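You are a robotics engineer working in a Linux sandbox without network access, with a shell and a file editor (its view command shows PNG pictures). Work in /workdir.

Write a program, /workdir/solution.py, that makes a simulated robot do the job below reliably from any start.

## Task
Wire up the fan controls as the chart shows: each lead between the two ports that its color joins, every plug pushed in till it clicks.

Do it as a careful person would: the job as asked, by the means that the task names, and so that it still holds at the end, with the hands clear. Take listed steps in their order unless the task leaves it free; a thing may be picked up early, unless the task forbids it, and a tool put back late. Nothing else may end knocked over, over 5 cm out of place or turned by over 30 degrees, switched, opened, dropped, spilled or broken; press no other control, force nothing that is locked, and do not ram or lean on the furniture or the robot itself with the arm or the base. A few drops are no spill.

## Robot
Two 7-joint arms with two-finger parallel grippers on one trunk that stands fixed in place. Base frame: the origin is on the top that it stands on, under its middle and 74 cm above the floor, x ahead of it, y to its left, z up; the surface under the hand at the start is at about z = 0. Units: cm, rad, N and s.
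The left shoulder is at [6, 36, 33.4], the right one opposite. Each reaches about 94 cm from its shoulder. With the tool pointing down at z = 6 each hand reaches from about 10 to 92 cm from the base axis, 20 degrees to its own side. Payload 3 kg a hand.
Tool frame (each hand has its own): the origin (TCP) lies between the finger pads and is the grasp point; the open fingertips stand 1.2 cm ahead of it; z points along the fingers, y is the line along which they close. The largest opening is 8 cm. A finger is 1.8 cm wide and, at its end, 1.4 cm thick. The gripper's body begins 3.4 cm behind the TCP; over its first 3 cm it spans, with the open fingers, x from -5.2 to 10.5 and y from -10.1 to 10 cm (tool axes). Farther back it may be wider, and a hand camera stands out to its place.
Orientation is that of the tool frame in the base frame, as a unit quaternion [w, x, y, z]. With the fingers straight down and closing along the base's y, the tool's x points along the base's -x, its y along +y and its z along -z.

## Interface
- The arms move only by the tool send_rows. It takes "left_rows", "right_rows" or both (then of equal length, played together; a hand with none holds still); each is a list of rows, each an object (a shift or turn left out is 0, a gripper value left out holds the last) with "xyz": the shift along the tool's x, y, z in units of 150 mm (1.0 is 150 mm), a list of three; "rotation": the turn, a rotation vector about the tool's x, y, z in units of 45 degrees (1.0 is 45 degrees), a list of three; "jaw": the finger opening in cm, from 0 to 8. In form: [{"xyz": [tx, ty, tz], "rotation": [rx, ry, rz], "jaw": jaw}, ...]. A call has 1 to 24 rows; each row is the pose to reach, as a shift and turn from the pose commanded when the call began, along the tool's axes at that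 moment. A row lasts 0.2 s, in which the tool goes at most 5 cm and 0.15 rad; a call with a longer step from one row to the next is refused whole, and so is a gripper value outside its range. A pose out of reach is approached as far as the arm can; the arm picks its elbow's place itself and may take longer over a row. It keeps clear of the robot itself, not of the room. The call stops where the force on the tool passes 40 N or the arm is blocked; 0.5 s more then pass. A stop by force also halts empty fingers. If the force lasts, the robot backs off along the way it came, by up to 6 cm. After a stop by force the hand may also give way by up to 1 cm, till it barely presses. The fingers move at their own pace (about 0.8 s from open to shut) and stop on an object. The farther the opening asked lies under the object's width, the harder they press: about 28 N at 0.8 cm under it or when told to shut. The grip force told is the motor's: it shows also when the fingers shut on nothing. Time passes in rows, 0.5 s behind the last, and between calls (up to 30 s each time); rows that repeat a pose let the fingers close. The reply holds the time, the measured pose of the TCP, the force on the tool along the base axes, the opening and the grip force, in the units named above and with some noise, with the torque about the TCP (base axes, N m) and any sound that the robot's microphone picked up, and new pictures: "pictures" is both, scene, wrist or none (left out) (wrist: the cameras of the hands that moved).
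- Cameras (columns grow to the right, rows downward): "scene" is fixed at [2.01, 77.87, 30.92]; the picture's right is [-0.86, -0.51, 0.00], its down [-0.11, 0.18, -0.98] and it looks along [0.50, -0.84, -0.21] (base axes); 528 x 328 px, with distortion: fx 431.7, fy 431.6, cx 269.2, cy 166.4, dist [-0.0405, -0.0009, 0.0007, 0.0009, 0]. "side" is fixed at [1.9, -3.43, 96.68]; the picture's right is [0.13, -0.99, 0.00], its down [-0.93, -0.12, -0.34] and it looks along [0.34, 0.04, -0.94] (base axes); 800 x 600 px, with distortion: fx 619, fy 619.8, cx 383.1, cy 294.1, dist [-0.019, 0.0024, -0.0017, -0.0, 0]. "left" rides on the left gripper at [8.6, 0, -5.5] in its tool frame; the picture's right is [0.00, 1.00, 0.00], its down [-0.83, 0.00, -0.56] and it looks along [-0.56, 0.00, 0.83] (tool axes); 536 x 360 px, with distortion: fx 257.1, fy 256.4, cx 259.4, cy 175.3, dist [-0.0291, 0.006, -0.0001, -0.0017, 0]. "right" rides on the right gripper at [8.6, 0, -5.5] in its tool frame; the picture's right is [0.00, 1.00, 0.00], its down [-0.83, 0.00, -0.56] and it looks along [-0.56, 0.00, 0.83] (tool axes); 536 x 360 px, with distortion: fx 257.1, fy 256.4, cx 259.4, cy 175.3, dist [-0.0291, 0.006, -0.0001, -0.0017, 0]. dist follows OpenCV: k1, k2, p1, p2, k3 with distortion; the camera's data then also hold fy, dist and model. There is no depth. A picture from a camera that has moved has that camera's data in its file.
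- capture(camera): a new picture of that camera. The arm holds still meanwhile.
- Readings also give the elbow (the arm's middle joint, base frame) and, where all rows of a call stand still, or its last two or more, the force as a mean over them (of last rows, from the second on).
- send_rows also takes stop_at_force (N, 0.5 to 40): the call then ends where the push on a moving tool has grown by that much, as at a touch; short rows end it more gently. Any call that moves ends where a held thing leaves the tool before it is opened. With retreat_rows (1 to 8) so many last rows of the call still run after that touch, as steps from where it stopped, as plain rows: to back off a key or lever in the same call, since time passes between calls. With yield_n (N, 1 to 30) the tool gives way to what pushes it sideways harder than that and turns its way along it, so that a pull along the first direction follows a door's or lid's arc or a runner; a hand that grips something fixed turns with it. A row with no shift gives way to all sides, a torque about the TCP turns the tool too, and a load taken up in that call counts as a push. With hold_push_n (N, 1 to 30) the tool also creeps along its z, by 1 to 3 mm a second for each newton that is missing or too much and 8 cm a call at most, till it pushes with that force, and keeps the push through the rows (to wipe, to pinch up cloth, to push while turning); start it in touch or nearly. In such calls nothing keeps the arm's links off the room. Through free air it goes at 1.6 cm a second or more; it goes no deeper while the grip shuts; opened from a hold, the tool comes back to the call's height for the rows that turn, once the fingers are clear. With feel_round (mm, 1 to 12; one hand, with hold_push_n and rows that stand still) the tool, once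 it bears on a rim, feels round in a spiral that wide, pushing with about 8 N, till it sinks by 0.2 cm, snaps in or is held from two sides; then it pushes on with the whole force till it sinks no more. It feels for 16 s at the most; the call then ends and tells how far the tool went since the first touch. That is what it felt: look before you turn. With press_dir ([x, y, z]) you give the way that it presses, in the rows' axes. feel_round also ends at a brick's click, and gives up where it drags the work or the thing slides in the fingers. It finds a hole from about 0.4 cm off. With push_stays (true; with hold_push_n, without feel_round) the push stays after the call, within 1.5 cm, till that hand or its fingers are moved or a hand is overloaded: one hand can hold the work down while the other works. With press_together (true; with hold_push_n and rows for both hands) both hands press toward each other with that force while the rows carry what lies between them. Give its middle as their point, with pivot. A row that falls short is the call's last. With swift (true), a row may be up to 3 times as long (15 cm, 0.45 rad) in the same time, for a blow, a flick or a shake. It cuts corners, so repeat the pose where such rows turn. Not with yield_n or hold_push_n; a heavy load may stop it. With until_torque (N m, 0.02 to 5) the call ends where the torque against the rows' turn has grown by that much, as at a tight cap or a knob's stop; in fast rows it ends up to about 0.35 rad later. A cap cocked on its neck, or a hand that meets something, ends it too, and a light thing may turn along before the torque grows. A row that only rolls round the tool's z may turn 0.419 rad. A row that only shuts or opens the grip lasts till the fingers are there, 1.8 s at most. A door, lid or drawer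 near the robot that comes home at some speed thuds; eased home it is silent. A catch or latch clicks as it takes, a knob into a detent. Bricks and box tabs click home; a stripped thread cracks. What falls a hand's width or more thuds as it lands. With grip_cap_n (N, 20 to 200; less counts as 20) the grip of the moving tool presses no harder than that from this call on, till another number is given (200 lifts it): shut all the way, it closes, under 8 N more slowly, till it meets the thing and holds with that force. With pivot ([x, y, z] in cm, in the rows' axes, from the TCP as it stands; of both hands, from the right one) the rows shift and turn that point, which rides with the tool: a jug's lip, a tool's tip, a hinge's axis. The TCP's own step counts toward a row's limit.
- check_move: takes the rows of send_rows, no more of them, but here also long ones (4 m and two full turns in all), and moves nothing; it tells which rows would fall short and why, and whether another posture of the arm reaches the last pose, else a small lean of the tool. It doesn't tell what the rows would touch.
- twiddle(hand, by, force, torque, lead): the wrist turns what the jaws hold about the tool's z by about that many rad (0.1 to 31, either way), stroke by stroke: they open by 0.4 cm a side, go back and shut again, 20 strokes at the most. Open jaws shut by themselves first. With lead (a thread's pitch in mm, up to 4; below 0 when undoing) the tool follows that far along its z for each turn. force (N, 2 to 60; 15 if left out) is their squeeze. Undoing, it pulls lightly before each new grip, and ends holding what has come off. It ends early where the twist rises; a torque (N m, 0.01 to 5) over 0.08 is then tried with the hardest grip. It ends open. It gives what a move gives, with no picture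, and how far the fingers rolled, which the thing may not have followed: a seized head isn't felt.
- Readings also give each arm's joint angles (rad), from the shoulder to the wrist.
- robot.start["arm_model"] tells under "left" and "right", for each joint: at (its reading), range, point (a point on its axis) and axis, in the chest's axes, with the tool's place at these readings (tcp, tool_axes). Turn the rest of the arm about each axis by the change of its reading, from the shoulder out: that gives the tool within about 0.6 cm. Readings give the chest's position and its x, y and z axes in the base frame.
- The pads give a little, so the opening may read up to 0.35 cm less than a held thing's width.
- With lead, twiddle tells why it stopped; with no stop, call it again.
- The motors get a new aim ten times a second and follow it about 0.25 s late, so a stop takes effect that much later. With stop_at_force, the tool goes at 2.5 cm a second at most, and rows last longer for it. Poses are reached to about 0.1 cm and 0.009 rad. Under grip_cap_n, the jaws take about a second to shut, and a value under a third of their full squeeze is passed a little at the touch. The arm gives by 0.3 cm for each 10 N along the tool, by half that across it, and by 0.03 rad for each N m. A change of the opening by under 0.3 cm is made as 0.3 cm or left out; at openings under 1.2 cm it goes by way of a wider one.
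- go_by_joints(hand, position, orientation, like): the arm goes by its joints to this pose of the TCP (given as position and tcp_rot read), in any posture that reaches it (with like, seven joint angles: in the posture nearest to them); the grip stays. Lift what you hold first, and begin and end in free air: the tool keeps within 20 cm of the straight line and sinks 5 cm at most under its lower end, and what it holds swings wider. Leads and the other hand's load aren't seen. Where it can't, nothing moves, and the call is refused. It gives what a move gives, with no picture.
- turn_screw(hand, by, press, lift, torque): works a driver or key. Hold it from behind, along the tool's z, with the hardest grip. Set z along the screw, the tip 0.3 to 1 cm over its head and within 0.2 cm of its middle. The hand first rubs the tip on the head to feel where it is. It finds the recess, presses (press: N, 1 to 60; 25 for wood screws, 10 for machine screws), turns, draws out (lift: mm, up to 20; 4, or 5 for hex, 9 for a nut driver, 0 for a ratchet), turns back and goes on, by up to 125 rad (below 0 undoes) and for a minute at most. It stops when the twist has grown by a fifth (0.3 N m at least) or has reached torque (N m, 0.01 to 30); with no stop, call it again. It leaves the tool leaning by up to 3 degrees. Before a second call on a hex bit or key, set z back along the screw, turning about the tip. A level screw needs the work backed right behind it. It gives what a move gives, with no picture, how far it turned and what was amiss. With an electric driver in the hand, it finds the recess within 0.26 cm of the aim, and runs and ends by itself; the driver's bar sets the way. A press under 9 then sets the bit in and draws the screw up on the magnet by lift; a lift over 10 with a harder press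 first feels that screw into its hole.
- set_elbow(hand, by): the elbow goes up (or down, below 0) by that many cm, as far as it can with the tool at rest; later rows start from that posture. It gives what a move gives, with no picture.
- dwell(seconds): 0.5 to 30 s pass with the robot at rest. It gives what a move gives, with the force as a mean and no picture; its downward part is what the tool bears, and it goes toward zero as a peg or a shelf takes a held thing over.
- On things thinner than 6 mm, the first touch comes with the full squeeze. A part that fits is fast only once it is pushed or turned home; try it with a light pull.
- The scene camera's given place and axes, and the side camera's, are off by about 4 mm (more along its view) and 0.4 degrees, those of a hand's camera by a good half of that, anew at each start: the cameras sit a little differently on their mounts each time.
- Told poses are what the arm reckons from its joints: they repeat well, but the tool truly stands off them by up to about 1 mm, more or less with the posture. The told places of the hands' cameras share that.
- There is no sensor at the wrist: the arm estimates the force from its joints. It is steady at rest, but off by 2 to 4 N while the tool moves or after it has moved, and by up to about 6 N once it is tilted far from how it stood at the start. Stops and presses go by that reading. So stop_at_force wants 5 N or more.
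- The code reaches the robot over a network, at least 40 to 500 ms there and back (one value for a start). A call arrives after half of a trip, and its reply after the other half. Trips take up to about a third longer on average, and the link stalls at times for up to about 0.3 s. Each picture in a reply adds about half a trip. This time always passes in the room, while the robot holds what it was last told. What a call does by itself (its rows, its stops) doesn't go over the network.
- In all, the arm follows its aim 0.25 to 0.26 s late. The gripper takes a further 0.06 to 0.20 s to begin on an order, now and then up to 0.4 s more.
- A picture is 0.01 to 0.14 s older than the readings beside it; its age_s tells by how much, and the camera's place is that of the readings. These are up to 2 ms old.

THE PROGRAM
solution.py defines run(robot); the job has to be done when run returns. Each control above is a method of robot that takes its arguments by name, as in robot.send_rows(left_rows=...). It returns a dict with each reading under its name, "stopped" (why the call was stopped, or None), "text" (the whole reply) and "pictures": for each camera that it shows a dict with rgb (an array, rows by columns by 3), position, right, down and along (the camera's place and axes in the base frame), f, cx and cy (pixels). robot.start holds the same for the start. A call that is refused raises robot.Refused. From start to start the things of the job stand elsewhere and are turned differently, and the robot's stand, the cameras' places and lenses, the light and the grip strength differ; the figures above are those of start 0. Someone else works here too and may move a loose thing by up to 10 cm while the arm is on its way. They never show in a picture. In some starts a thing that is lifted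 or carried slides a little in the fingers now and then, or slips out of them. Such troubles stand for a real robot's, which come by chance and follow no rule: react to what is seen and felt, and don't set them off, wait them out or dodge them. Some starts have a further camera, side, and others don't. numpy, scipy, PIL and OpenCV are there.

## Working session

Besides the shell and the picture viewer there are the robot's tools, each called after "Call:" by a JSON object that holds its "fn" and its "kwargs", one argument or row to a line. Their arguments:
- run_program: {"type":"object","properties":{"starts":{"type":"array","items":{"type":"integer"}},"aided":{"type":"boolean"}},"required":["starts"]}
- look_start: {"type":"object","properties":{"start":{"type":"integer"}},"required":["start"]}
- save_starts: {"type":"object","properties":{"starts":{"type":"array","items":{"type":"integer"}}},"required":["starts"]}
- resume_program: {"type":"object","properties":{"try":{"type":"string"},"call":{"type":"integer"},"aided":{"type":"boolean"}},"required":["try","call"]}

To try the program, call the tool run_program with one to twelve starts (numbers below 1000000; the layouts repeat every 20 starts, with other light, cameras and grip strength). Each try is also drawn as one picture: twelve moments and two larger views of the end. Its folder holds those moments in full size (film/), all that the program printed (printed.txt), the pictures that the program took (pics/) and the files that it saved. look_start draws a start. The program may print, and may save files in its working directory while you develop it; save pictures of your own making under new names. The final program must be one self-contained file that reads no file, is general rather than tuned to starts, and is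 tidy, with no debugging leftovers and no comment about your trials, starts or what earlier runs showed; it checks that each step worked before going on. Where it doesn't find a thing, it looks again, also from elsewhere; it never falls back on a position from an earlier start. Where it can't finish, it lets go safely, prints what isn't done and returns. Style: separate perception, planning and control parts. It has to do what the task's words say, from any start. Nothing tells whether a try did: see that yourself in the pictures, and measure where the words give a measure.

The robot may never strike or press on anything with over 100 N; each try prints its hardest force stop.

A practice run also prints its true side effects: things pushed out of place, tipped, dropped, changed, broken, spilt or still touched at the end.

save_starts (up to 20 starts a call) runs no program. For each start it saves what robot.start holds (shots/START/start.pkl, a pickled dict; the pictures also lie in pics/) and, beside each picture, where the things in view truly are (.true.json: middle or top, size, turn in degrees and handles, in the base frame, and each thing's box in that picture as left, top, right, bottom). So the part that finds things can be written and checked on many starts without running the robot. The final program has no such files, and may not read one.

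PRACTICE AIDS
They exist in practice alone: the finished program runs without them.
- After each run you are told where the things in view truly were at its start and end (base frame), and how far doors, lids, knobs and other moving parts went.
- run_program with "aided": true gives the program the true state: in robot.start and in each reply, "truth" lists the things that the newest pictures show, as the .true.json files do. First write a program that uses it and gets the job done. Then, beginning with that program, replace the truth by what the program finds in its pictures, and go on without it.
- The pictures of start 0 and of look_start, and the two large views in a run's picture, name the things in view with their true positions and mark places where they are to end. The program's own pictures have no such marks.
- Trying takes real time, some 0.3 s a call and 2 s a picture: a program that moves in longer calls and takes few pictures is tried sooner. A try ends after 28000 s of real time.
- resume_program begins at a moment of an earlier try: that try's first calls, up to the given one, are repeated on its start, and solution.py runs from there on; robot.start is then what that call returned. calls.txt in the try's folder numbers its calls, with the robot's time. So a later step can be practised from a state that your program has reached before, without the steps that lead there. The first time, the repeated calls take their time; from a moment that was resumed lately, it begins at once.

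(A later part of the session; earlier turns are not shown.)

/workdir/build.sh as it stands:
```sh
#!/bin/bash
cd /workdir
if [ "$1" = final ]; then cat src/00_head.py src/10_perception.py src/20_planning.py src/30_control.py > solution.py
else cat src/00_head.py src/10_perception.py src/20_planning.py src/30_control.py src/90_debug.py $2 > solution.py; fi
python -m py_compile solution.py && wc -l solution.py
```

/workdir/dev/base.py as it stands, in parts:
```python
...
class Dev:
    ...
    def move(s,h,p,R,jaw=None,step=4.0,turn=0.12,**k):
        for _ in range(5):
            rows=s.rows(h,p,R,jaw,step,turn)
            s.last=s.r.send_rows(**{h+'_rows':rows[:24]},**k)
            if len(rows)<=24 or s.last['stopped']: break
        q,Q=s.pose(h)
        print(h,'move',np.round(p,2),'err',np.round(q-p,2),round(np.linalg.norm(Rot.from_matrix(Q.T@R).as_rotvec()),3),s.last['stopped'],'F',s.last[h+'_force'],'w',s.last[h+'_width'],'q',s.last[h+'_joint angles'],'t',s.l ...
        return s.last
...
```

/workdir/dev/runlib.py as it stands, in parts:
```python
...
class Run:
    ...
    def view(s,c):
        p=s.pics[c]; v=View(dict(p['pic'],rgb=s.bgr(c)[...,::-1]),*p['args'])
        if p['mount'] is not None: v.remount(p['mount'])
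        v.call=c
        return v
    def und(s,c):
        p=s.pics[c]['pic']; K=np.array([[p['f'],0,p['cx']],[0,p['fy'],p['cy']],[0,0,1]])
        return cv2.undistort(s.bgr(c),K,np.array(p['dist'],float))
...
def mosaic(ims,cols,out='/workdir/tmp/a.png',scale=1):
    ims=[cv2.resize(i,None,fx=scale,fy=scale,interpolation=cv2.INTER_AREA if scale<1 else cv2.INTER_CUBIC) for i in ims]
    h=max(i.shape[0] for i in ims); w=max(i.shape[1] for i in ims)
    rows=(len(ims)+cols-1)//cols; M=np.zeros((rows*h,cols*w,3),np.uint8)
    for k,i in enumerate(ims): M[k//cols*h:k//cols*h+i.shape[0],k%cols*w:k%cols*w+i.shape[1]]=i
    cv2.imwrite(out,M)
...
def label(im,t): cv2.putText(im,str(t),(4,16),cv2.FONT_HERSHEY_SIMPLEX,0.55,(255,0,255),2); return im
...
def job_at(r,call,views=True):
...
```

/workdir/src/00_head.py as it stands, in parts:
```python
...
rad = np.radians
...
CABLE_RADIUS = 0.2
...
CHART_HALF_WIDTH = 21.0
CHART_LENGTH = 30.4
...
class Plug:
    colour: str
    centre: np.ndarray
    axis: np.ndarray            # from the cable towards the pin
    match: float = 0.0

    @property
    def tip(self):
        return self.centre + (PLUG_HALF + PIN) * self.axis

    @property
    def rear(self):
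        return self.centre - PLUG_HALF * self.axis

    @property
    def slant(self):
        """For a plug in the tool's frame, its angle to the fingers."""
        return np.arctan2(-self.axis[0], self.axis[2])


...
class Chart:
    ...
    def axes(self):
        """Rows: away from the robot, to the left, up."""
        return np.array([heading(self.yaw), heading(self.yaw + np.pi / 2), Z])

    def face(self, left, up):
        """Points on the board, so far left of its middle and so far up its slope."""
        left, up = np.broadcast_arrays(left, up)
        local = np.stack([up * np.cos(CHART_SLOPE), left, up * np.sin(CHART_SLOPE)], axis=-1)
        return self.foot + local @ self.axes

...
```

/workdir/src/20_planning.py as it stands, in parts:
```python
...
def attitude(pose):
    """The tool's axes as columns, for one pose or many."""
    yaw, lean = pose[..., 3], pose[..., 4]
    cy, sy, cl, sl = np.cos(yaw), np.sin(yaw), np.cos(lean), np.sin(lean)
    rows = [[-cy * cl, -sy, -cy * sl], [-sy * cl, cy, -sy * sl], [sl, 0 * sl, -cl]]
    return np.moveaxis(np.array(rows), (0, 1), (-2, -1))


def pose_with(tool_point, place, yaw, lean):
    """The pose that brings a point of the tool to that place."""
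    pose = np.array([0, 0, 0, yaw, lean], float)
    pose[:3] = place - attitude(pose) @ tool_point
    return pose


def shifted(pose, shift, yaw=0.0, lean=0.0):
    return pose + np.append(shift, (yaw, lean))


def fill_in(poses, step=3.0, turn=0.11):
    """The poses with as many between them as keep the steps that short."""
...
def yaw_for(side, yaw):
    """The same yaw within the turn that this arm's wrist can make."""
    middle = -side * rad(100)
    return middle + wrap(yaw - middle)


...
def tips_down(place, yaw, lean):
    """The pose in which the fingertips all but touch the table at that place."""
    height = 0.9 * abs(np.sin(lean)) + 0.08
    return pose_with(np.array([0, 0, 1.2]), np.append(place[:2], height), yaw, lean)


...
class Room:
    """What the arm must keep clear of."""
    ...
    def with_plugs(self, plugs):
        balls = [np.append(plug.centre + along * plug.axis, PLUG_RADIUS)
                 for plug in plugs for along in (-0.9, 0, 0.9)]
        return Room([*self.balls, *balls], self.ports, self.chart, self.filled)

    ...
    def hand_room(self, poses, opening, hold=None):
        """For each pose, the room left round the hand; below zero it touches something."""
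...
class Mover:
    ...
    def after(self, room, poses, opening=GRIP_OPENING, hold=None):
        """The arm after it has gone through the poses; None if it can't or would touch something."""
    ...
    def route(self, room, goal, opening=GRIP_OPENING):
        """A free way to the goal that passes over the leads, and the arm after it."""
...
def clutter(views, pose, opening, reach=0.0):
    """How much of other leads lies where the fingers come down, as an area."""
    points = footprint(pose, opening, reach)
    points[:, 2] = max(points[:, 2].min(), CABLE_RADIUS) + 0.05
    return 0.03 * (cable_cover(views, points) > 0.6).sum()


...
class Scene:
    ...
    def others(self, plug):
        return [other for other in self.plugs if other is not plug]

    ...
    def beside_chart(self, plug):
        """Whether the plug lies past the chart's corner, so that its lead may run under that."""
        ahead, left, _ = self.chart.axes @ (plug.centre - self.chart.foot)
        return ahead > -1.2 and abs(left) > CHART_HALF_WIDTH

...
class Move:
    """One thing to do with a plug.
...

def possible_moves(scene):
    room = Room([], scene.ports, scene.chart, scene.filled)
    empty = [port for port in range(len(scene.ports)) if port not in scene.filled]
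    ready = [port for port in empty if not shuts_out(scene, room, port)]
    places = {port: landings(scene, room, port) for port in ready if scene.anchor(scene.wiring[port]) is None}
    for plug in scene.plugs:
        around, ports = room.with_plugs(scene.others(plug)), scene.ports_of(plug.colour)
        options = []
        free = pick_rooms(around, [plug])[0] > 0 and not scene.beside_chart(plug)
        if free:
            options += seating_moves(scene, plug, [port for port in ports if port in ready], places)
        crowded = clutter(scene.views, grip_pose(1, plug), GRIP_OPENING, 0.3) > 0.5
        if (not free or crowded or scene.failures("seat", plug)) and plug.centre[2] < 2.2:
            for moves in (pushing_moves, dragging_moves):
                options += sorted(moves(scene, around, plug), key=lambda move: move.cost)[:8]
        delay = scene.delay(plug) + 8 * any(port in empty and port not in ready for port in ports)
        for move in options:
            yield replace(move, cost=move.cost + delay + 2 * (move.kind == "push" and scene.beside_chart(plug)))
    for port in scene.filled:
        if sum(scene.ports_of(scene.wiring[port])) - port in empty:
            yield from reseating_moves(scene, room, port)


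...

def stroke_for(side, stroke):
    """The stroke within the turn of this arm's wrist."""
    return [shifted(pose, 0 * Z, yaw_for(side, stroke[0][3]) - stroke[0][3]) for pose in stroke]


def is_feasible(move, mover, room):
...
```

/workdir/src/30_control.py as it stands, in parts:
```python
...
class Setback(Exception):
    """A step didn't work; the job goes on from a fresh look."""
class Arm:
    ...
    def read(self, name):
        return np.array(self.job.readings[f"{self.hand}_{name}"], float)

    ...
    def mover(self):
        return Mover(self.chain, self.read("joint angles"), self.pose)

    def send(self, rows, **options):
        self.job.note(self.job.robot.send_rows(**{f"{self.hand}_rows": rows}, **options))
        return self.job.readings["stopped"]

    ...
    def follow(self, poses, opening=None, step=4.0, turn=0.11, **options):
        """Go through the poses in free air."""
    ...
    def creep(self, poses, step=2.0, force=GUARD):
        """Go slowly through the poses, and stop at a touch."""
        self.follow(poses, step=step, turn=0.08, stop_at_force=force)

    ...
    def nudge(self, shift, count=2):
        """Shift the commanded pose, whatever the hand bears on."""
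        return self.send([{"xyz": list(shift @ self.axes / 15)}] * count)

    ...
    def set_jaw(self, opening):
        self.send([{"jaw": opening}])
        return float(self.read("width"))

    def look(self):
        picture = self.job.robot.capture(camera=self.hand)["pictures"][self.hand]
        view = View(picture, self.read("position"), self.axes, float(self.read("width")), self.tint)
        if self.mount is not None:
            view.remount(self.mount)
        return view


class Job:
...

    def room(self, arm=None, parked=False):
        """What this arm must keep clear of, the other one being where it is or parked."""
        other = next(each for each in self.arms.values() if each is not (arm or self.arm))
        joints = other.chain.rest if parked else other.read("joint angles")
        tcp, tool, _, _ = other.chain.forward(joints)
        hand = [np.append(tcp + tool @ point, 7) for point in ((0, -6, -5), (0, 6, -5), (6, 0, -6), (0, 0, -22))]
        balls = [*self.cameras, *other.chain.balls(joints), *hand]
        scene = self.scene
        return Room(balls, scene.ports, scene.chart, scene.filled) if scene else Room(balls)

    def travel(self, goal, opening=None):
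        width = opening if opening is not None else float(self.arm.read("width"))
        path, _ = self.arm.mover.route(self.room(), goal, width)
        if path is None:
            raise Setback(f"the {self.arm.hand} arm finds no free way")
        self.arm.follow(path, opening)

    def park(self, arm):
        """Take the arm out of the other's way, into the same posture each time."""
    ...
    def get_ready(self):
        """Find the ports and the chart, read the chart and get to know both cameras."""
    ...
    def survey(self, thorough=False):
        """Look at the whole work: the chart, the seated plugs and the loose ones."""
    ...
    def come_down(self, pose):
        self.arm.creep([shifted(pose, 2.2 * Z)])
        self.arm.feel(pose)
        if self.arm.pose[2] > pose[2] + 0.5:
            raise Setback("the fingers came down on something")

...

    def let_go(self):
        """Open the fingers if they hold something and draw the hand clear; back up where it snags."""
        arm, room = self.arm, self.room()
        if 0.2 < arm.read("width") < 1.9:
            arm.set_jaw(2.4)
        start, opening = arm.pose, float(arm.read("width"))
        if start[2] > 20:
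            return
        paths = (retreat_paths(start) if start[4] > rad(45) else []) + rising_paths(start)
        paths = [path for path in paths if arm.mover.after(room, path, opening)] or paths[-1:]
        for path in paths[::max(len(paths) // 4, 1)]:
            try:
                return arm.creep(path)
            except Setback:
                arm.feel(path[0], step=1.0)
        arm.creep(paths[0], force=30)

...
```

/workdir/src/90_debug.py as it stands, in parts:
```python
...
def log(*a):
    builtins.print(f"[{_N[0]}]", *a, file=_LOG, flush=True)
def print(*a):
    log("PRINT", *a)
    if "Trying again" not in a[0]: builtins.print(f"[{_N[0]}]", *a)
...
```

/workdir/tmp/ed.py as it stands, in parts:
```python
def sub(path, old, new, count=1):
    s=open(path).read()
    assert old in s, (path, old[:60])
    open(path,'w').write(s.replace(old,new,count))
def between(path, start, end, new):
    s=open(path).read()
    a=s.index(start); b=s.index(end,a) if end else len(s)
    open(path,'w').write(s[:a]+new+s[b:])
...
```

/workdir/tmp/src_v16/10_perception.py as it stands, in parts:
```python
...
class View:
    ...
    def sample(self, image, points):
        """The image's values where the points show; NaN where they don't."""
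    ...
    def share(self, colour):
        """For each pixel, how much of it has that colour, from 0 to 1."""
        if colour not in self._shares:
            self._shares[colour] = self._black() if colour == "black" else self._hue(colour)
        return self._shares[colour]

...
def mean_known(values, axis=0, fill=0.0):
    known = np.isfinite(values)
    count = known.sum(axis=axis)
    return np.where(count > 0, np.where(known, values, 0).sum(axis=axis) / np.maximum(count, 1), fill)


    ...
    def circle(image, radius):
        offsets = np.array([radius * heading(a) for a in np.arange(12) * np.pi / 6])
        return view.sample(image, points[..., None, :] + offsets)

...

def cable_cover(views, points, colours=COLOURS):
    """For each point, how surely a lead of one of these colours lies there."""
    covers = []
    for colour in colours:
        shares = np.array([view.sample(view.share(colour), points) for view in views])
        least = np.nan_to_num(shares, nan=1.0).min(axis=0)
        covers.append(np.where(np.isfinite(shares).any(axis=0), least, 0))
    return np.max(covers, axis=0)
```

View /workdir/tmp/a.png

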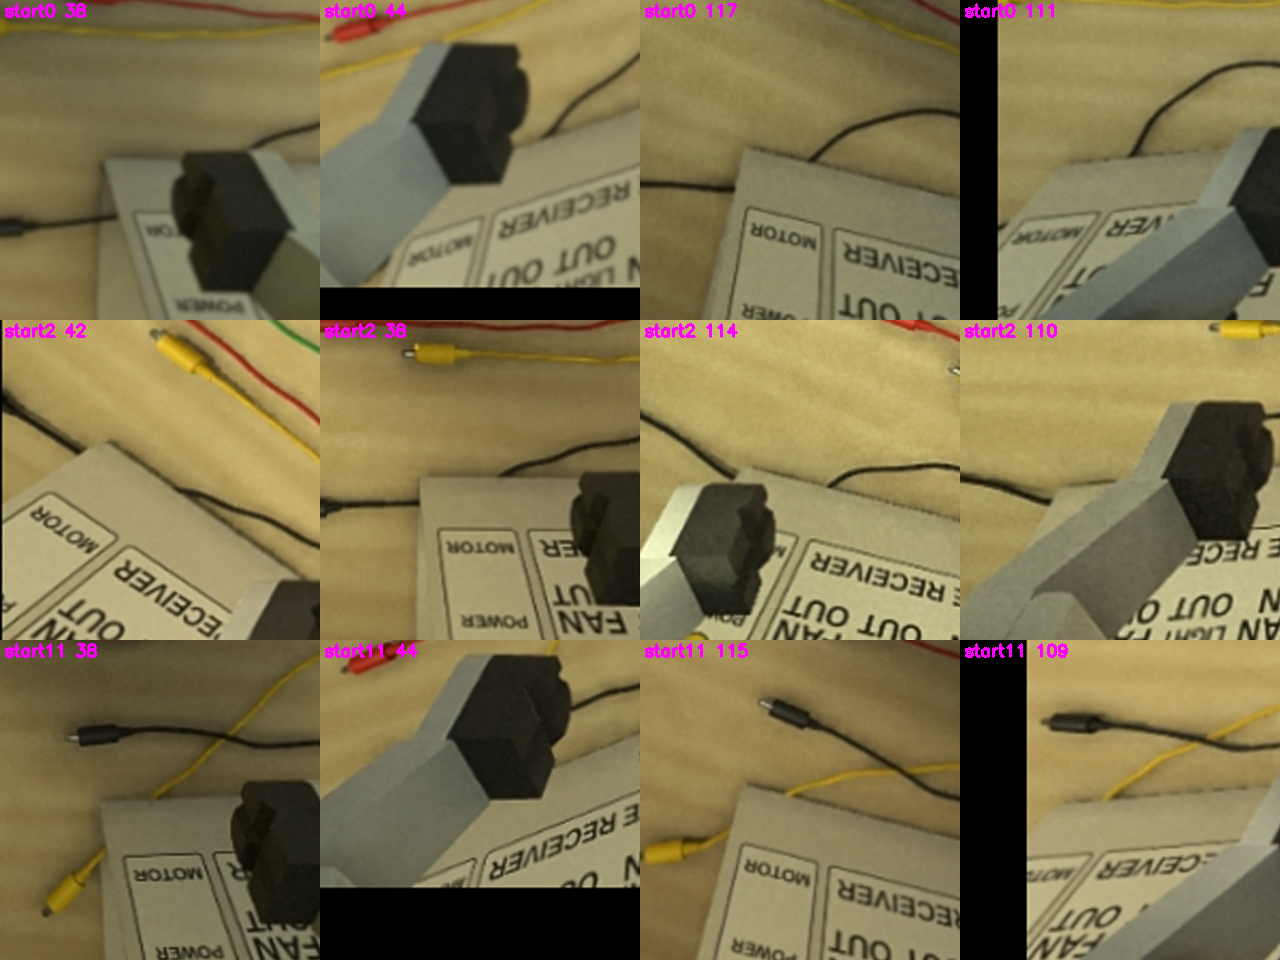

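```bash
cd /workdir; cp -r src tmp/src_v17; cat tmp/ed.py; cat dev/tp2.py; cat tmp/sum.py; cat dev/lib.py | head -30; sed -n 220,232p src/20_planning.py
```

```text
def sub(path, old, new, count=1):
    s=open(path).read()
    assert old in s, (path, old[:60])
    open(path,'w').write(s.replace(old,new,count))
def between(path, start, end, new):
    s=open(path).read()
    a=s.index(start); b=s.index(end,a) if end else len(s)
    open(path,'w').write(s[:a]+new+s[b:])
H='/workdir/src/00_head.py'; P='/workdir/src/10_perception.py'; L='/workdir/src/20_planning.py'; C='/workdir/src/30_control.py'; D='/workdir/src/90_debug.py'
from runlib import *
def ms(m): return m and f"{m.hand} {m.kind} {m.cost:.1f} {m.plug.colour} {m.plug.centre[:2].round(1)} {np.degrees(bearing(m.plug.axis)):.0f} "+(f"by {(m.stroke[-1]-m.stroke[0])[:2].round(1)} yl {np.degrees(m.stroke[0][3:]).round()} op {m.opening:.1f}" if m.stroke else f"port {m.port} end {m.other_end[:2].round(1)}")
if __name__=='__main__':
  for name in sys.argv[1].split(','):
    r=Run(name); S=sorted(r.states)
    for c in ([S[int(a)] if abs(int(a))<25 else int(a) for a in sys.argv[2:]] or S[:1]):
        j=job_at(r,c); j.scene.tried=[t for t in j.scene.tried if t[0]!='take']; t=time.time(); m=j.next_move()
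        print(name,c,sorted(j.scene.filled),'%.1fs'%(time.time()-t), ms(m),flush=True)
import sys,re
def summ(run):
    out=[];cur='';last=''
    for l in open(f'/workdir/runs/{run}/dbg.txt'):
        n=l.split(']')[0][1:]
        l=re.sub(r'\s+',' ',l)
        m=re.search(r'MOVE cpu \S+ (\w)\w+ cost (\S+) (\w{3})\w* \[ ?(\S+) (\S+) (\S+) ?\] yaw (\S+) dip (\S+) m \S+ -> (port \d|push|drag)(.*)',l)
        if m:
            out.append(cur); by='RE' if 'reseat' in m[10] else ''; last=''
            cur=f"{n}{m[1].upper()} {m[3]}({float(m[4]):.0f},{float(m[5]):.0f},{m[7]})>{by}{m[9][-1] if 'port' in m[9] else m[9]}"
        elif 'MOVE' in l: out.append(cur); cur=f'{n} none'
        elif 'press False' in l: cur+='x'
        elif 'press True' in l: cur+='!'
        elif 'Trying again' in l:
            t=' <'+l.split('again: ')[1][:46].strip().replace('the ','')+'>'
            cur+=t if t!=last else '"'; last=t
        elif 'heard' in l and 'snap' not in l and 'heard None' not in l: cur+=' '+l.split('heard ')[1].split(' stopped')[0]
        elif 'MISSING' in l: cur+=' M'+l.split()[-1]
        elif 'stop at' in l and 'guard None' in l: cur+=f' HARD@{n}'
        elif 'stop at' in l and 'guard 12' in l: cur+=f' stop@{n}'
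        elif 'Traceback' in l: cur+=' TRACEBACK'
    print(run,'|'.join(out+[cur]))
for r in sys.argv[2:]: summ(f'{sys.argv[1]}_start{r}')
import sys,time,pickle,json,glob,os
sys.path.insert(0,'/workdir/dev')
exec(''.join(open('/workdir/src/'+f).read() for f in ('00_head.py','10_perception.py','20_planning.py','30_control.py')))
np.set_printoptions(precision=2,suppress=True,linewidth=220)
        """The arm after it has gone through the poses; None if it can't or would touch something."""
        path = fill_in([self.pose, *poses], step=2.0, turn=0.08)
        rooms = room.hand_room(path, opening, hold)
        if rooms[1:].min() < min(rooms[0] - 0.1, 0):
            return None
        joints, balls = self.joints, []
        for pose in [*path[2:-1:2], path[-1]]:
            joints = self.chain.solve(joints, pose)
            if joints is None:
                return None
            balls.append(self.chain.balls(joints)[:8])
        balls = np.array(balls)
        if (room.distance(balls[..., :3]) - balls[..., 3]).min() < 0.5:
```

```bash
cd /workdir/tmp; cat > e1.py <<'E'
from ed import *
sub(L,'''def possible_moves(scene):''','''def freeing_moves(scene, room, plug):
    """Pulls that slide the plug's lead along the chart's fold and out at the corner."""
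    ahead, left, _ = scene.chart.axes
    outward = left * np.sign((plug.centre - scene.chart.foot) @ left)
    corner = scene.chart.foot * (1, 1, 0) + CHART_HALF_WIDTH * outward
    spots = []
    for inward in np.arange(0, 24, 0.75):
        line = corner + CABLE_RADIUS * Z - inward * outward - np.outer(np.arange(1.8, 8, 0.1), ahead)
        cover = cable_cover(scene.views, line, [plug.colour])
        if cover.max() > 0.6:
            spots.append((inward, line[cover > 0.9 * cover.max()].mean(axis=0)))
    for (inward, spot), turn, lean, opening in product(spots, (0, 15, -15, 30, -30), (0, -7), (2.5, 4, 6)):
        grip = tips_down(spot, scene.chart.yaw + rad(turn), rad(lean))
        if room.hand_room([grip, shifted(grip, 5 * Z)], opening).min() < 0:
            continue
        past = corner + (inward + 5) * outward - 3.5 * ahead
        stroke = [grip, shifted(grip, 0.3 * Z), np.array([*past[:2], grip[2] + 0.3, *grip[3:]])]
        yield Move("free", 0.15 * inward + 0.2 * opening + 0.01 * abs(turn) + 0.05 * abs(lean)
                   + 6 * clutter(scene.views, grip, opening, 0.2), plug, stroke=stroke, opening=opening)


def possible_moves(scene):''')
sub(L,'''def stroke_for(side, stroke):''','''def plan_steadying(mover, room, chart):
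    """The way to where the shut fingers lie level just over the chart's top edge, or None."""
    side = mover.chain.side
    for aside in (9, 13, 5):
        pose = pose_with(-0.9 * X, chart.face(side * aside, CHART_LENGTH) + 1.5 * Z,
                         yaw_for(side, chart.yaw + np.pi), rad(88))
        path, there = mover.route(room, shifted(pose, 6 * Z), 0)
        if there and there.after(room, [pose], 0):
            return path + [pose]
    return None


def stroke_for(side, stroke):''')
sub(C,'''    def let_go(self):''','''    def free(self, move):
        """Pinch a lead and slide it out of the chart's fold; the other hand steadies the chart."""
        arm, helper = self.arm, self.other(self.arm)
        stroke = stroke_for(arm.side, move.stroke)
        self.travel(shifted(stroke[0], 8 * Z), move.opening)
        self.come_down(stroke[0])
        log("   pinch", arm.set_jaw(0), arm.read("gripper_force"))
        path = plan_steadying(helper.mover, self.room(helper), self.scene.chart)
        if path is None:
            raise Setback("the chart's top edge is out of reach")
        try:
            helper.follow(path[:-1], 0)
            helper.creep(path[-1:])
            helper.bear_down(25, 2.8)
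            _state(self, move.plug.colour)
            arm.haul(stroke[1:], 30)
        finally:
            helper.nudge(1.5 * Z)
            helper.follow([shifted(helper.pose, 5 * Z)])
            self.park(helper)
            arm.set_jaw(2.4)

    def let_go(self):''')
sub(C,'''    @property
    def holds_plug(self):''','''    def bear_down(self, force, reach):
        """Go down in small steps till the hand presses with that force."""
        free, lowest = self.read("force")[2], self.pose[2] - reach
        while self.read("force")[2] - free < force:
            if self.nudge(-0.25 * Z) or self.pose[2] < lowest:
                raise Setback("the hand finds nothing to press on")

    def haul(self, poses, force):
        """Go through the poses in short steps, while the pull stays under that force."""
        free, path = self.read("force"), fill_in([self.pose, *poses], step=1.0)
        for shift in np.diff(path[:, :3], axis=0):
            if self.send([{"xyz": list(part * shift @ self.axes / 15)} for part in (0.5, 1)]):
                raise Setback("the pull was stopped")
            _state(self.job, None)
            if np.linalg.norm(self.read("force") - free) > force:
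                self.nudge(-shift)
                raise Setback("the lead is stuck")

    @property
    def holds_plug(self):''')
sub(C,'''        other = next(each for each in self.arms.values() if each is not (arm or self.arm))
''','''        other = self.other(arm or self.arm)
''')
sub(C,'''    def room(self, arm=None, parked=False):''','''    def other(self, arm):
        return next(each for each in self.arms.values() if each is not arm)

    def room(self, arm=None, parked=False):''')
E
python e1.py; cat > exp5.py <<'E'
_K=[0,None]
def _state(j, c):
    _K[0]+=1; c=_K[1]=c or _K[1]
    seen=""
    if _K[0]%3==1:
        j.robot.capture(camera="scene")
        T = _T[0]
        j.arm.look(); T = T + _T[0]
        seen = sorted({(t["name"][:3], tuple(t["centre"][:2]), t.get("yaw") if "chart" in t["name"] else 0) for t in T if t["name"] in (c + " plug", "wiring chart")})
    log("   X", j.arm.pose[:3], j.arm.read("width"), j.arm.read("force"), j.arms["left"].read("force"), seen)
def _work(j):
    j.get_ready(); j.survey(True); s = j.scene
    plug = [p for p in s.plugs if s.beside_chart(p)][0]
    room = Room([], s.ports, s.chart, s.filled).with_plugs(s.others(plug))
    for m in sorted(freeing_moves(s, room, plug), key=lambda m: m.cost):
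        if is_feasible(m, j.arm.mover, j.room()): break
    else: log("no grip"); return
    log("grip", m.cost, m.stroke[0][:3], np.degrees(m.stroke[0][3:]), m.opening, m.stroke[-1][:3])
    try: j.free(m)
    except Setback as e: log("SETBACK", e)
    j.let_go(); j.survey(True)
Job.work = _work
E
cd ..; cat > tmp/t.py <<'E'
import sys; sys.path.insert(0,'/workdir/dev')
from runlib import *
for name in ('019_start0','019_start1','019_start2','019_start11'):
    r=Run(name); j=job_at(r,sorted(r.states)[0]); s=j.scene
    plug = [p for p in s.plugs if s.beside_chart(p)][0]
    room = Room([], s.ports, s.chart, s.filled).with_plugs(s.others(plug))
    t=time.time(); M=sorted(freeing_moves(s, room, plug), key=lambda m: m.cost)
    print(name,s.chart.foot,len(M),time.time()-t)
    for m in M[:4]:
        print('  ',round(m.cost,2), m.stroke[0][:3], np.degrees(m.stroke[0][3:]), m.opening, m.stroke[-1][:3], is_feasible(m, j.arm.mover, j.room()))
    m=M[0]; st=stroke_for(-1,m.stroke)
    _,there=j.arm.mover.route(j.room(),shifted(st[0],8*Z)); there=there.after(j.room(),st[:1])
    j.readings['right_joint angles']=there.joints
    p=plan_steadying(j.arms['left'].mover,j.room(j.arms['left']),s.chart); print(p and p[-1])
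E
python tmp/t.py
```

```text
019_start0 [53.85 11.04  0.25] 137 2.3728370666503906
   4.05 [50.13  8.13  1.28] [-16.39   0.  ] 6 [ 49.28 -32.86   1.58] True
   4.29 [50.07  7.42  1.38] [-16.39  -7.  ] 6 [ 49.3  -32.11   1.68] True
   4.4 [49.99  8.18  1.38] [-16.39  -7.  ] 6 [ 49.28 -32.86   1.68] True
   4.52 [49.95  8.89  1.28] [-16.39   0.  ] 6 [ 49.27 -33.61   1.58] True
[69.75 19.66 28.71 -3.17  1.54]
019_start1 [53.15  4.78  0.25] 4 0.5319797992706299
   4.69 [49.48  6.92  1.28] [1.83 0.  ] 6 [ 51.22 -44.55   1.58] False
   5.04 [49.33  6.91  1.38] [ 1.83 -7.  ] 6 [ 51.22 -44.55   1.68] False
   5.19 [49.34  6.88  1.38] [16.83 -7.  ] 6 [ 51.22 -44.55   1.68] False
   5.19 [49.34  6.95  1.38] [-13.17  -7.  ] 6 [ 51.22 -44.55   1.68] False
None
019_start2 [53.39  4.57  0.25] 0 0.22263169288635254Traceback (most recent call last):
  File "/workdir/tmp/t.py", line 11, in <module>
    m=M[0]; st=stroke_for(-1,m.stroke)
      ~^^^
IndexError: list index out of range
```

```bash
cd /workdir; cat > tmp/t2.py <<'E'
import sys; sys.path.insert(0,'/workdir/dev')
from runlib import *
ims=[]
for name in sys.argv[1:]:
    r=Run(name); j=job_at(r,sorted(r.states)[0]); s=j.scene; ch=s.chart
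    A,B=np.meshgrid(np.arange(12,-12,-0.1),np.arange(14,-36,-0.1),indexing='ij')
    pts=ch.foot*(1,1,0)+A[...,None]*ch.axes[0]+B[...,None]*ch.axes[1]+0.2*Z
    im=np.nanmedian([v.sample(r.und(v.call).astype(np.float32),pts) for v in s.views],axis=0)
    im=np.nan_to_num(im).clip(0,255).astype(np.uint8).copy()
    for a in (0,-2,-4): cv2.line(im,(0,120-10*a),(500,120-10*a),(255,255,0),1) if a==0 else [cv2.circle(im,(x,120-10*a),1,(255,255,0)) for x in range(0,500,50)]
    ims.append(label(im,name))
mosaic(ims,2,scale=1.25)
E
python tmp/t2.py 019_start0 019_start1 019_start2 019_start11 017_start10 2>/dev/null; ls runs | grep -E "start(8|15)$"
```

```text
014_start8
016_start8
```

View /workdir/tmp/a.png

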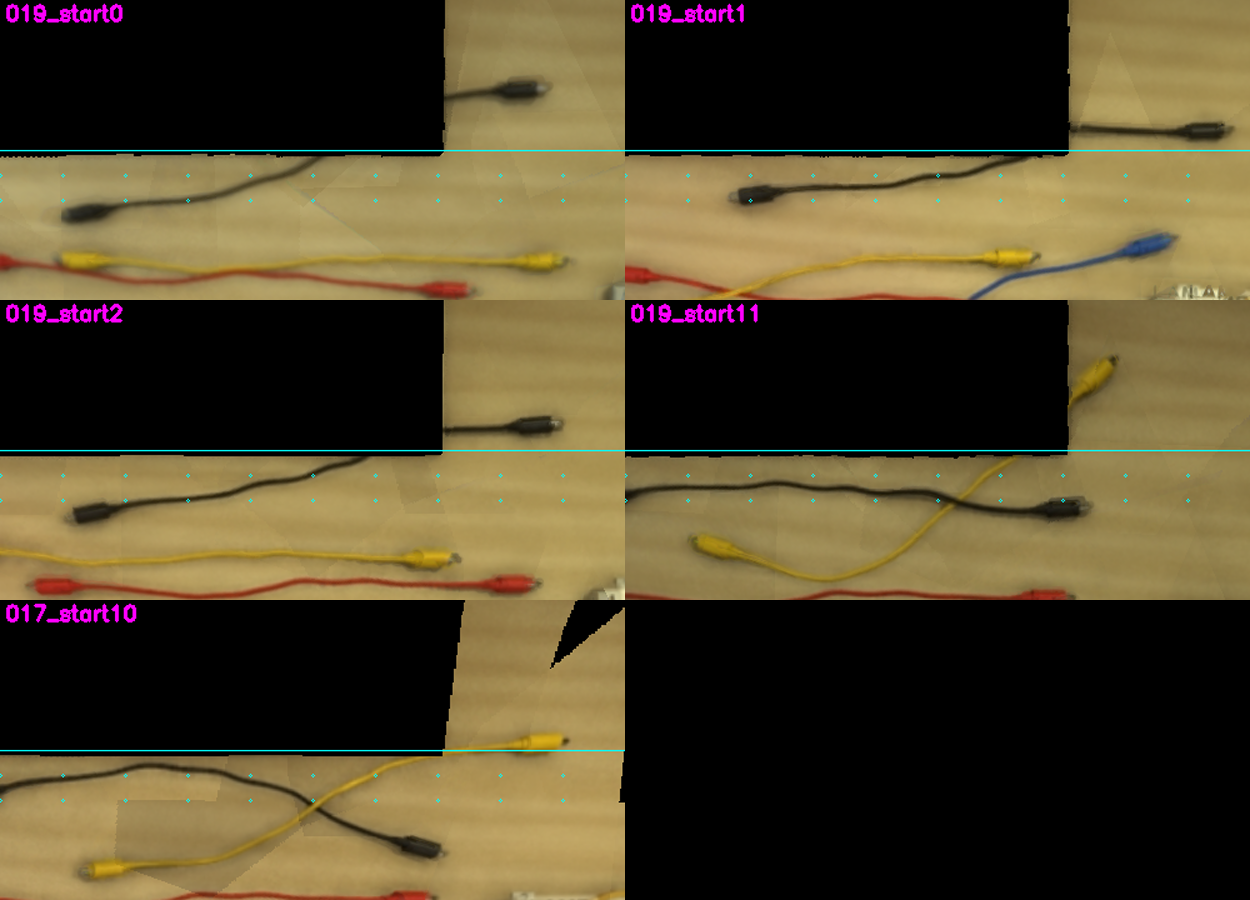

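```bash
cd /workdir/tmp; cat > e2.py <<'E'
from ed import *
between(L,'def freeing_moves(','def possible_moves','''def freeing_moves(scene, room, plug):
    """Pulls that slide the plug's lead along the chart's fold and out at the corner."""
    ahead, left, _ = scene.chart.axes
    outward = left * np.sign((plug.centre - scene.chart.foot) @ left)
    corner = scene.chart.foot * (1, 1, 0) + CHART_HALF_WIDTH * outward
    lead = trace_lead(scene.views, plug.colour, corner - np.outer(np.arange(0, 24, 0.25), outward), -ahead)
    for spot, turn, lean, opening in product(lead[::3], (0, 10, -10, 20, -20, 35, -35), (0, -7), (2.5, 4, 6)):
        grip = tips_down(spot, scene.chart.yaw + rad(turn), rad(lean))
        along, aside, _ = np.abs((lead - spot) @ attitude(grip)).T
        if np.any((along < 1.25) & (aside > opening / 2)):
            continue
        if room.hand_room([grip, shifted(grip, 5 * Z)], opening).min() > 0:
            inward = (corner - spot) @ outward
            past = corner + (inward + 5) * outward - 3.5 * ahead
            stroke = [grip, shifted(grip, 0.3 * Z), np.array([*past[:2], grip[2] + 0.3, *grip[3:]])]
            yield Move("free", 0.15 * inward + 0.2 * opening + 0.01 * abs(turn) + 0.05 * abs(lean)
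                       + 6 * clutter(scene.views, grip, opening), plug, stroke=stroke, opening=opening)


''')
sub(P,'''def cable_cover(''','''def trace_lead(views, colour, starts, way):
    """Where a lead on the table crosses the lines that run that way from the starts."""
    lines = starts[:, None] + CABLE_RADIUS * Z + np.outer(np.arange(0.5, 9, 0.1), way)
    shares = mean_known(np.array([view.sample(view.share(colour), lines) for view in views]))
    return np.array([line[share.argmax()] for line, share in zip(lines, shares) if share.max() > 0.35])


def cable_cover(''')
E
python e2.py; cd ..; python tmp/t.py
```

```text
019_start0 [53.85 11.04  0.25] 25 1.1715362071990967
   3.71 [50.59  5.92  1.38] [-21.39  -7.  ] 4 [ 49.34 -30.61   1.68] True
   3.79 [51.14  4.38  1.38] [-11.39  -7.  ] 6 [ 49.37 -29.11   1.68] True
   3.83 [50.41  6.68  1.38] [-21.39  -7.  ] 4 [ 49.32 -31.36   1.68] True
   3.9 [50.86  5.14  1.38] [-11.39  -7.  ] 6 [ 49.36 -29.86   1.68] True
[69.75 19.66 28.71 -3.17  1.54]
019_start1 [53.15  4.78  0.25] 2 0.8303349018096924
   5.16 [49.66  6.47  1.38] [-18.17  -7.  ] 6 [ 51.21 -44.05   1.68] False
   5.28 [49.53  7.22  1.38] [-18.17  -7.  ] 6 [ 51.23 -44.8    1.68] False
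None
019_start2 [53.39  4.57  0.25] 14 0.9820165634155273
   4.15 [49.83 -0.36  1.38] [-20.23  -7.  ] 6 [ 49.72 -37.41   1.68] True
   4.25 [49.48  2.59  1.28] [-20.23   0.  ] 6 [ 49.7  -40.41   1.58] True
   4.26 [49.63  0.39  1.38] [-20.23  -7.  ] 6 [ 49.71 -38.16   1.68] True
   4.36 [49.38  3.34  1.28] [-20.23   0.  ] 6 [ 49.7  -41.16   1.58] True
[69.11 13.51 28.71 -3.15  1.54]
019_start11 [53.82  6.47  0.25] 204 3.812082052230835
   1.96 [51.84 -7.87  1.38] [-7.3 -7. ] 2.5 [ 51.86 -26.41   1.68] True
   2.05 [52.48 -8.61  1.38] [ 2.7 -7. ] 4 [ 51.83 -25.66   1.68] True
   2.1 [51.15 -7.17  1.28] [2.7 0. ] 4 [ 51.9  -27.16   1.58] True
   2.15 [50.28 -5.71  1.28] [2.7 0. ] 4 [ 51.97 -28.66   1.58] True
[69.06 16.2  28.71 -3.09  1.54]
```

```bash
cd /workdir; ./build.sh x tmp/exp5.py
```

```text
1956 solution.py
```

Call:
{"fn": "run_program", "kwargs": {
  "starts": [0,2,11],
  "aided": true
}}

```text
start 0: the program ran to its end; ended at 216 s after 148 calls; force stops 0; side effects: none; picture: runs/021_start0/film.png
truly, at the start (base frame, cm): blue lead middle [34.1, 5.0, 0.3]; blue plug middle [35.3, 23.1, 0.6], turned 176.0 degrees; blue plug middle [33.0, -13.2, 0.6], turned -3.0 degrees; green lead middle [38.2, -1.2, 0.3]; green plug middle [37.4, 17.0, 0.6], turned -178.0 degrees; green plug middle [39.0, -19.4, 0.6], turned 3.0 degrees; red lead middle [43.5, 7.7, 0.3]; red plug middle [45.1, 25.8, 0.6], turned 174.0 degrees; red plug middle [42.0, -10.5, 0.6], turned -4.0 degrees; yellow lead middle [44.5, 0.3, 0.3]; yellow plug middle [45.1, 18.4, 0.6], turned 177.0 degrees; yellow plug middle [44.1, -17.9, 0.6], turned -1.0 degrees; black lead middle [53.2, 0.5, 0.4]; black plug middle [48.8, 17.9, 0.6], turned -169.0 degrees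; black plug middle [57.7, -16.8, 0.7], turned 1.0 degrees; wiring chart middle [63.4, 10.7, 13.3], turned -92.0 degrees
truly, at the end (base frame, cm): blue lead middle [34.1, 5.0, 0.3]; blue plug middle [35.3, 23.1, 0.6], turned 176.0 degrees; blue plug middle [33.0, -13.2, 0.6], turned -3.0 degrees; green lead middle [38.2, -1.2, 0.3]; green plug middle [37.4, 17.0, 0.6], turned -178.0 degrees; green plug middle [39.0, -19.4, 0.6], turned 3.0 degrees; red lead middle [43.5, 7.7, 0.3]; red plug middle [45.1, 25.8, 0.6], turned 174.0 degrees; red plug middle [42.0, -10.5, 0.6], turned -4.0 degrees; yellow lead middle [44.4, 0.3, 0.3]; yellow plug middle [45.0, 18.4, 0.7], turned 176.0 degrees; yellow plug middle [43.9, -17.9, 0.6], turned 179.0 degrees; black lead middle [50.3, -22.8, 0.6]; black plug middle [45.2, -19.8, 0.6], turned -179.0 degrees; black plug middle [60.9, -14.2, 0.7], turned -73.0 degrees
[148] Not plugged in: supply OUT, wall LINE, wall FAN, wall LIGHT, receiver LIGHT IN, receiver FAN IN, receiver LIGHT OUT, receiver FAN OUT, motor POWER, lamp POWER
real 265 s, cpu 18 s

start 2: the program ran to its end; ended at 239 s after 152 calls; force stops 0; side effects: none; picture: runs/021_start2/film.png
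truly, at the start (base frame, cm): blue lead middle [34.3, -2.7, 0.3]; blue plug middle [34.7, 15.5, 0.6], turned 178.0 degrees; blue plug middle [34.1, -20.9, 0.6], turned 0.0 degrees; green lead middle [38.8, -4.5, 0.3]; green plug middle [39.3, 13.7, 0.6], turned 178.0 degrees; green plug middle [38.3, -22.7, 0.6], turned -1.0 degrees; red lead middle [42.5, -4.0, 0.3]; red plug middle [42.6, 14.2, 0.6], turned 179.0 degrees; red plug middle [42.6, -22.2, 0.6], turned 1.0 degrees; yellow lead middle [45.0, 2.6, 0.3]; yellow plug middle [45.4, 20.7, 0.6], turned 178.0 degrees; yellow plug middle [44.7, -15.6, 0.6], turned 0.0 degrees; black lead middle [52.1, -6.5, 0.4]; black plug middle [48.4, 11.2, 0.7], turned 12.0 degrees; black plug middle [55.3, -24.2, 0.6], turned -176.0 degrees; wiring chart middle [63.1, 4.2, 13.3], turned -91.0 degrees
truly, at the end (base frame, cm): blue lead middle [34.3, -2.7, 0.3]; blue plug middle [34.7, 15.5, 0.6], turned 178.0 degrees; blue plug middle [34.1, -20.9, 0.6], turned 0.0 degrees; green lead middle [38.8, -4.5, 0.3]; green plug middle [39.3, 13.7, 0.6], turned 178.0 degrees; green plug middle [38.3, -22.7, 0.6], turned -1.0 degrees; red lead middle [42.5, -4.0, 0.3]; red plug middle [42.6, 14.2, 0.6], turned 179.0 degrees; red plug middle [42.6, -22.2, 0.6], turned 1.0 degrees; yellow lead middle [44.3, 2.5, 0.3]; yellow plug middle [45.2, 20.6, 0.7], turned -7.0 degrees; yellow plug middle [44.3, -15.7, 0.6], turned -179.0 degrees; black lead middle [53.1, -30.9, 1.0]; black plug middle [43.8, -29.1, 0.7], turned -153.0 degrees; black plug middle [65.6, -21.7, 0.7], turned -60.0 degrees
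[152] Not plugged in: supply OUT, wall LINE, wall FAN, wall LIGHT, receiver LIGHT IN, receiver FAN IN, receiver LIGHT OUT, receiver FAN OUT, motor POWER, lamp POWER
real 290 s, cpu 23 s

start 11: the program ran to its end; ended at 201 s after 118 calls; force stops 0; side effects: none; picture: runs/021_start11/film.png
truly, at the start (base frame, cm): blue lead middle [34.5, 3.6, 0.3]; blue plug middle [33.4, 21.8, 0.6], turned -177.0 degrees; blue plug middle [35.6, -14.5, 0.6], turned 4.0 degrees; green lead middle [38.0, 5.2, 0.3]; green plug middle [37.5, 23.4, 0.6], turned -179.0 degrees; green plug middle [38.7, -12.9, 0.6], turned 2.0 degrees; red lead middle [42.1, 4.5, 0.3]; red plug middle [41.4, 22.7, 0.6], turned -178.0 degrees; red plug middle [43.0, -13.6, 0.6], turned 3.0 degrees; yellow lead middle [49.4, -3.4, 0.4]; yellow plug middle [45.8, 12.7, 0.6], turned 164.0 degrees; yellow plug middle [60.7, -17.0, 0.8], turned 18.0 degrees; black lead middle [50.6, 3.4, 0.4]; black plug middle [49.2, 21.4, 0.6], turned 15.0 degrees; black plug middle [50.1, -14.8, 0.7], turned -174.0 degrees; wiring chart middle [63.5, 6.6, 13.3], turned -88.0 degrees
truly, at the end (base frame, cm): blue lead middle [34.5, 3.6, 0.3]; blue plug middle [33.4, 21.8, 0.6], turned -177.0 degrees; blue plug middle [35.6, -14.5, 0.6], turned 4.0 degrees; green lead middle [38.0, 5.2, 0.3]; green plug middle [37.5, 23.4, 0.6], turned -179.0 degrees; green plug middle [38.7, -12.9, 0.6], turned 2.0 degrees; red lead middle [42.1, 4.5, 0.3]; red plug middle [41.4, 22.7, 0.6], turned -178.0 degrees; red plug middle [43.0, -13.6, 0.6], turned 3.0 degrees; yellow lead middle [49.2, -19.3, 0.3]; yellow plug middle [44.6, -5.5, 0.7], turned 3.0 degrees; yellow plug middle [58.7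, -16.3, 0.7], turned -31.0 degrees; black lead middle [50.3, -11.1, 0.3]; black plug middle [50.1, 7.1, 0.7], turned -178.0 degrees; black plug middle [49.8, -29.3, 0.6], turned -2.0 degrees
[118] Not plugged in: supply OUT, wall LINE, wall FAN, wall LIGHT, receiver LIGHT IN, receiver FAN IN, receiver LIGHT OUT, receiver FAN OUT, motor POWER, lamp POWER
real 226 s, cpu 22 s
```

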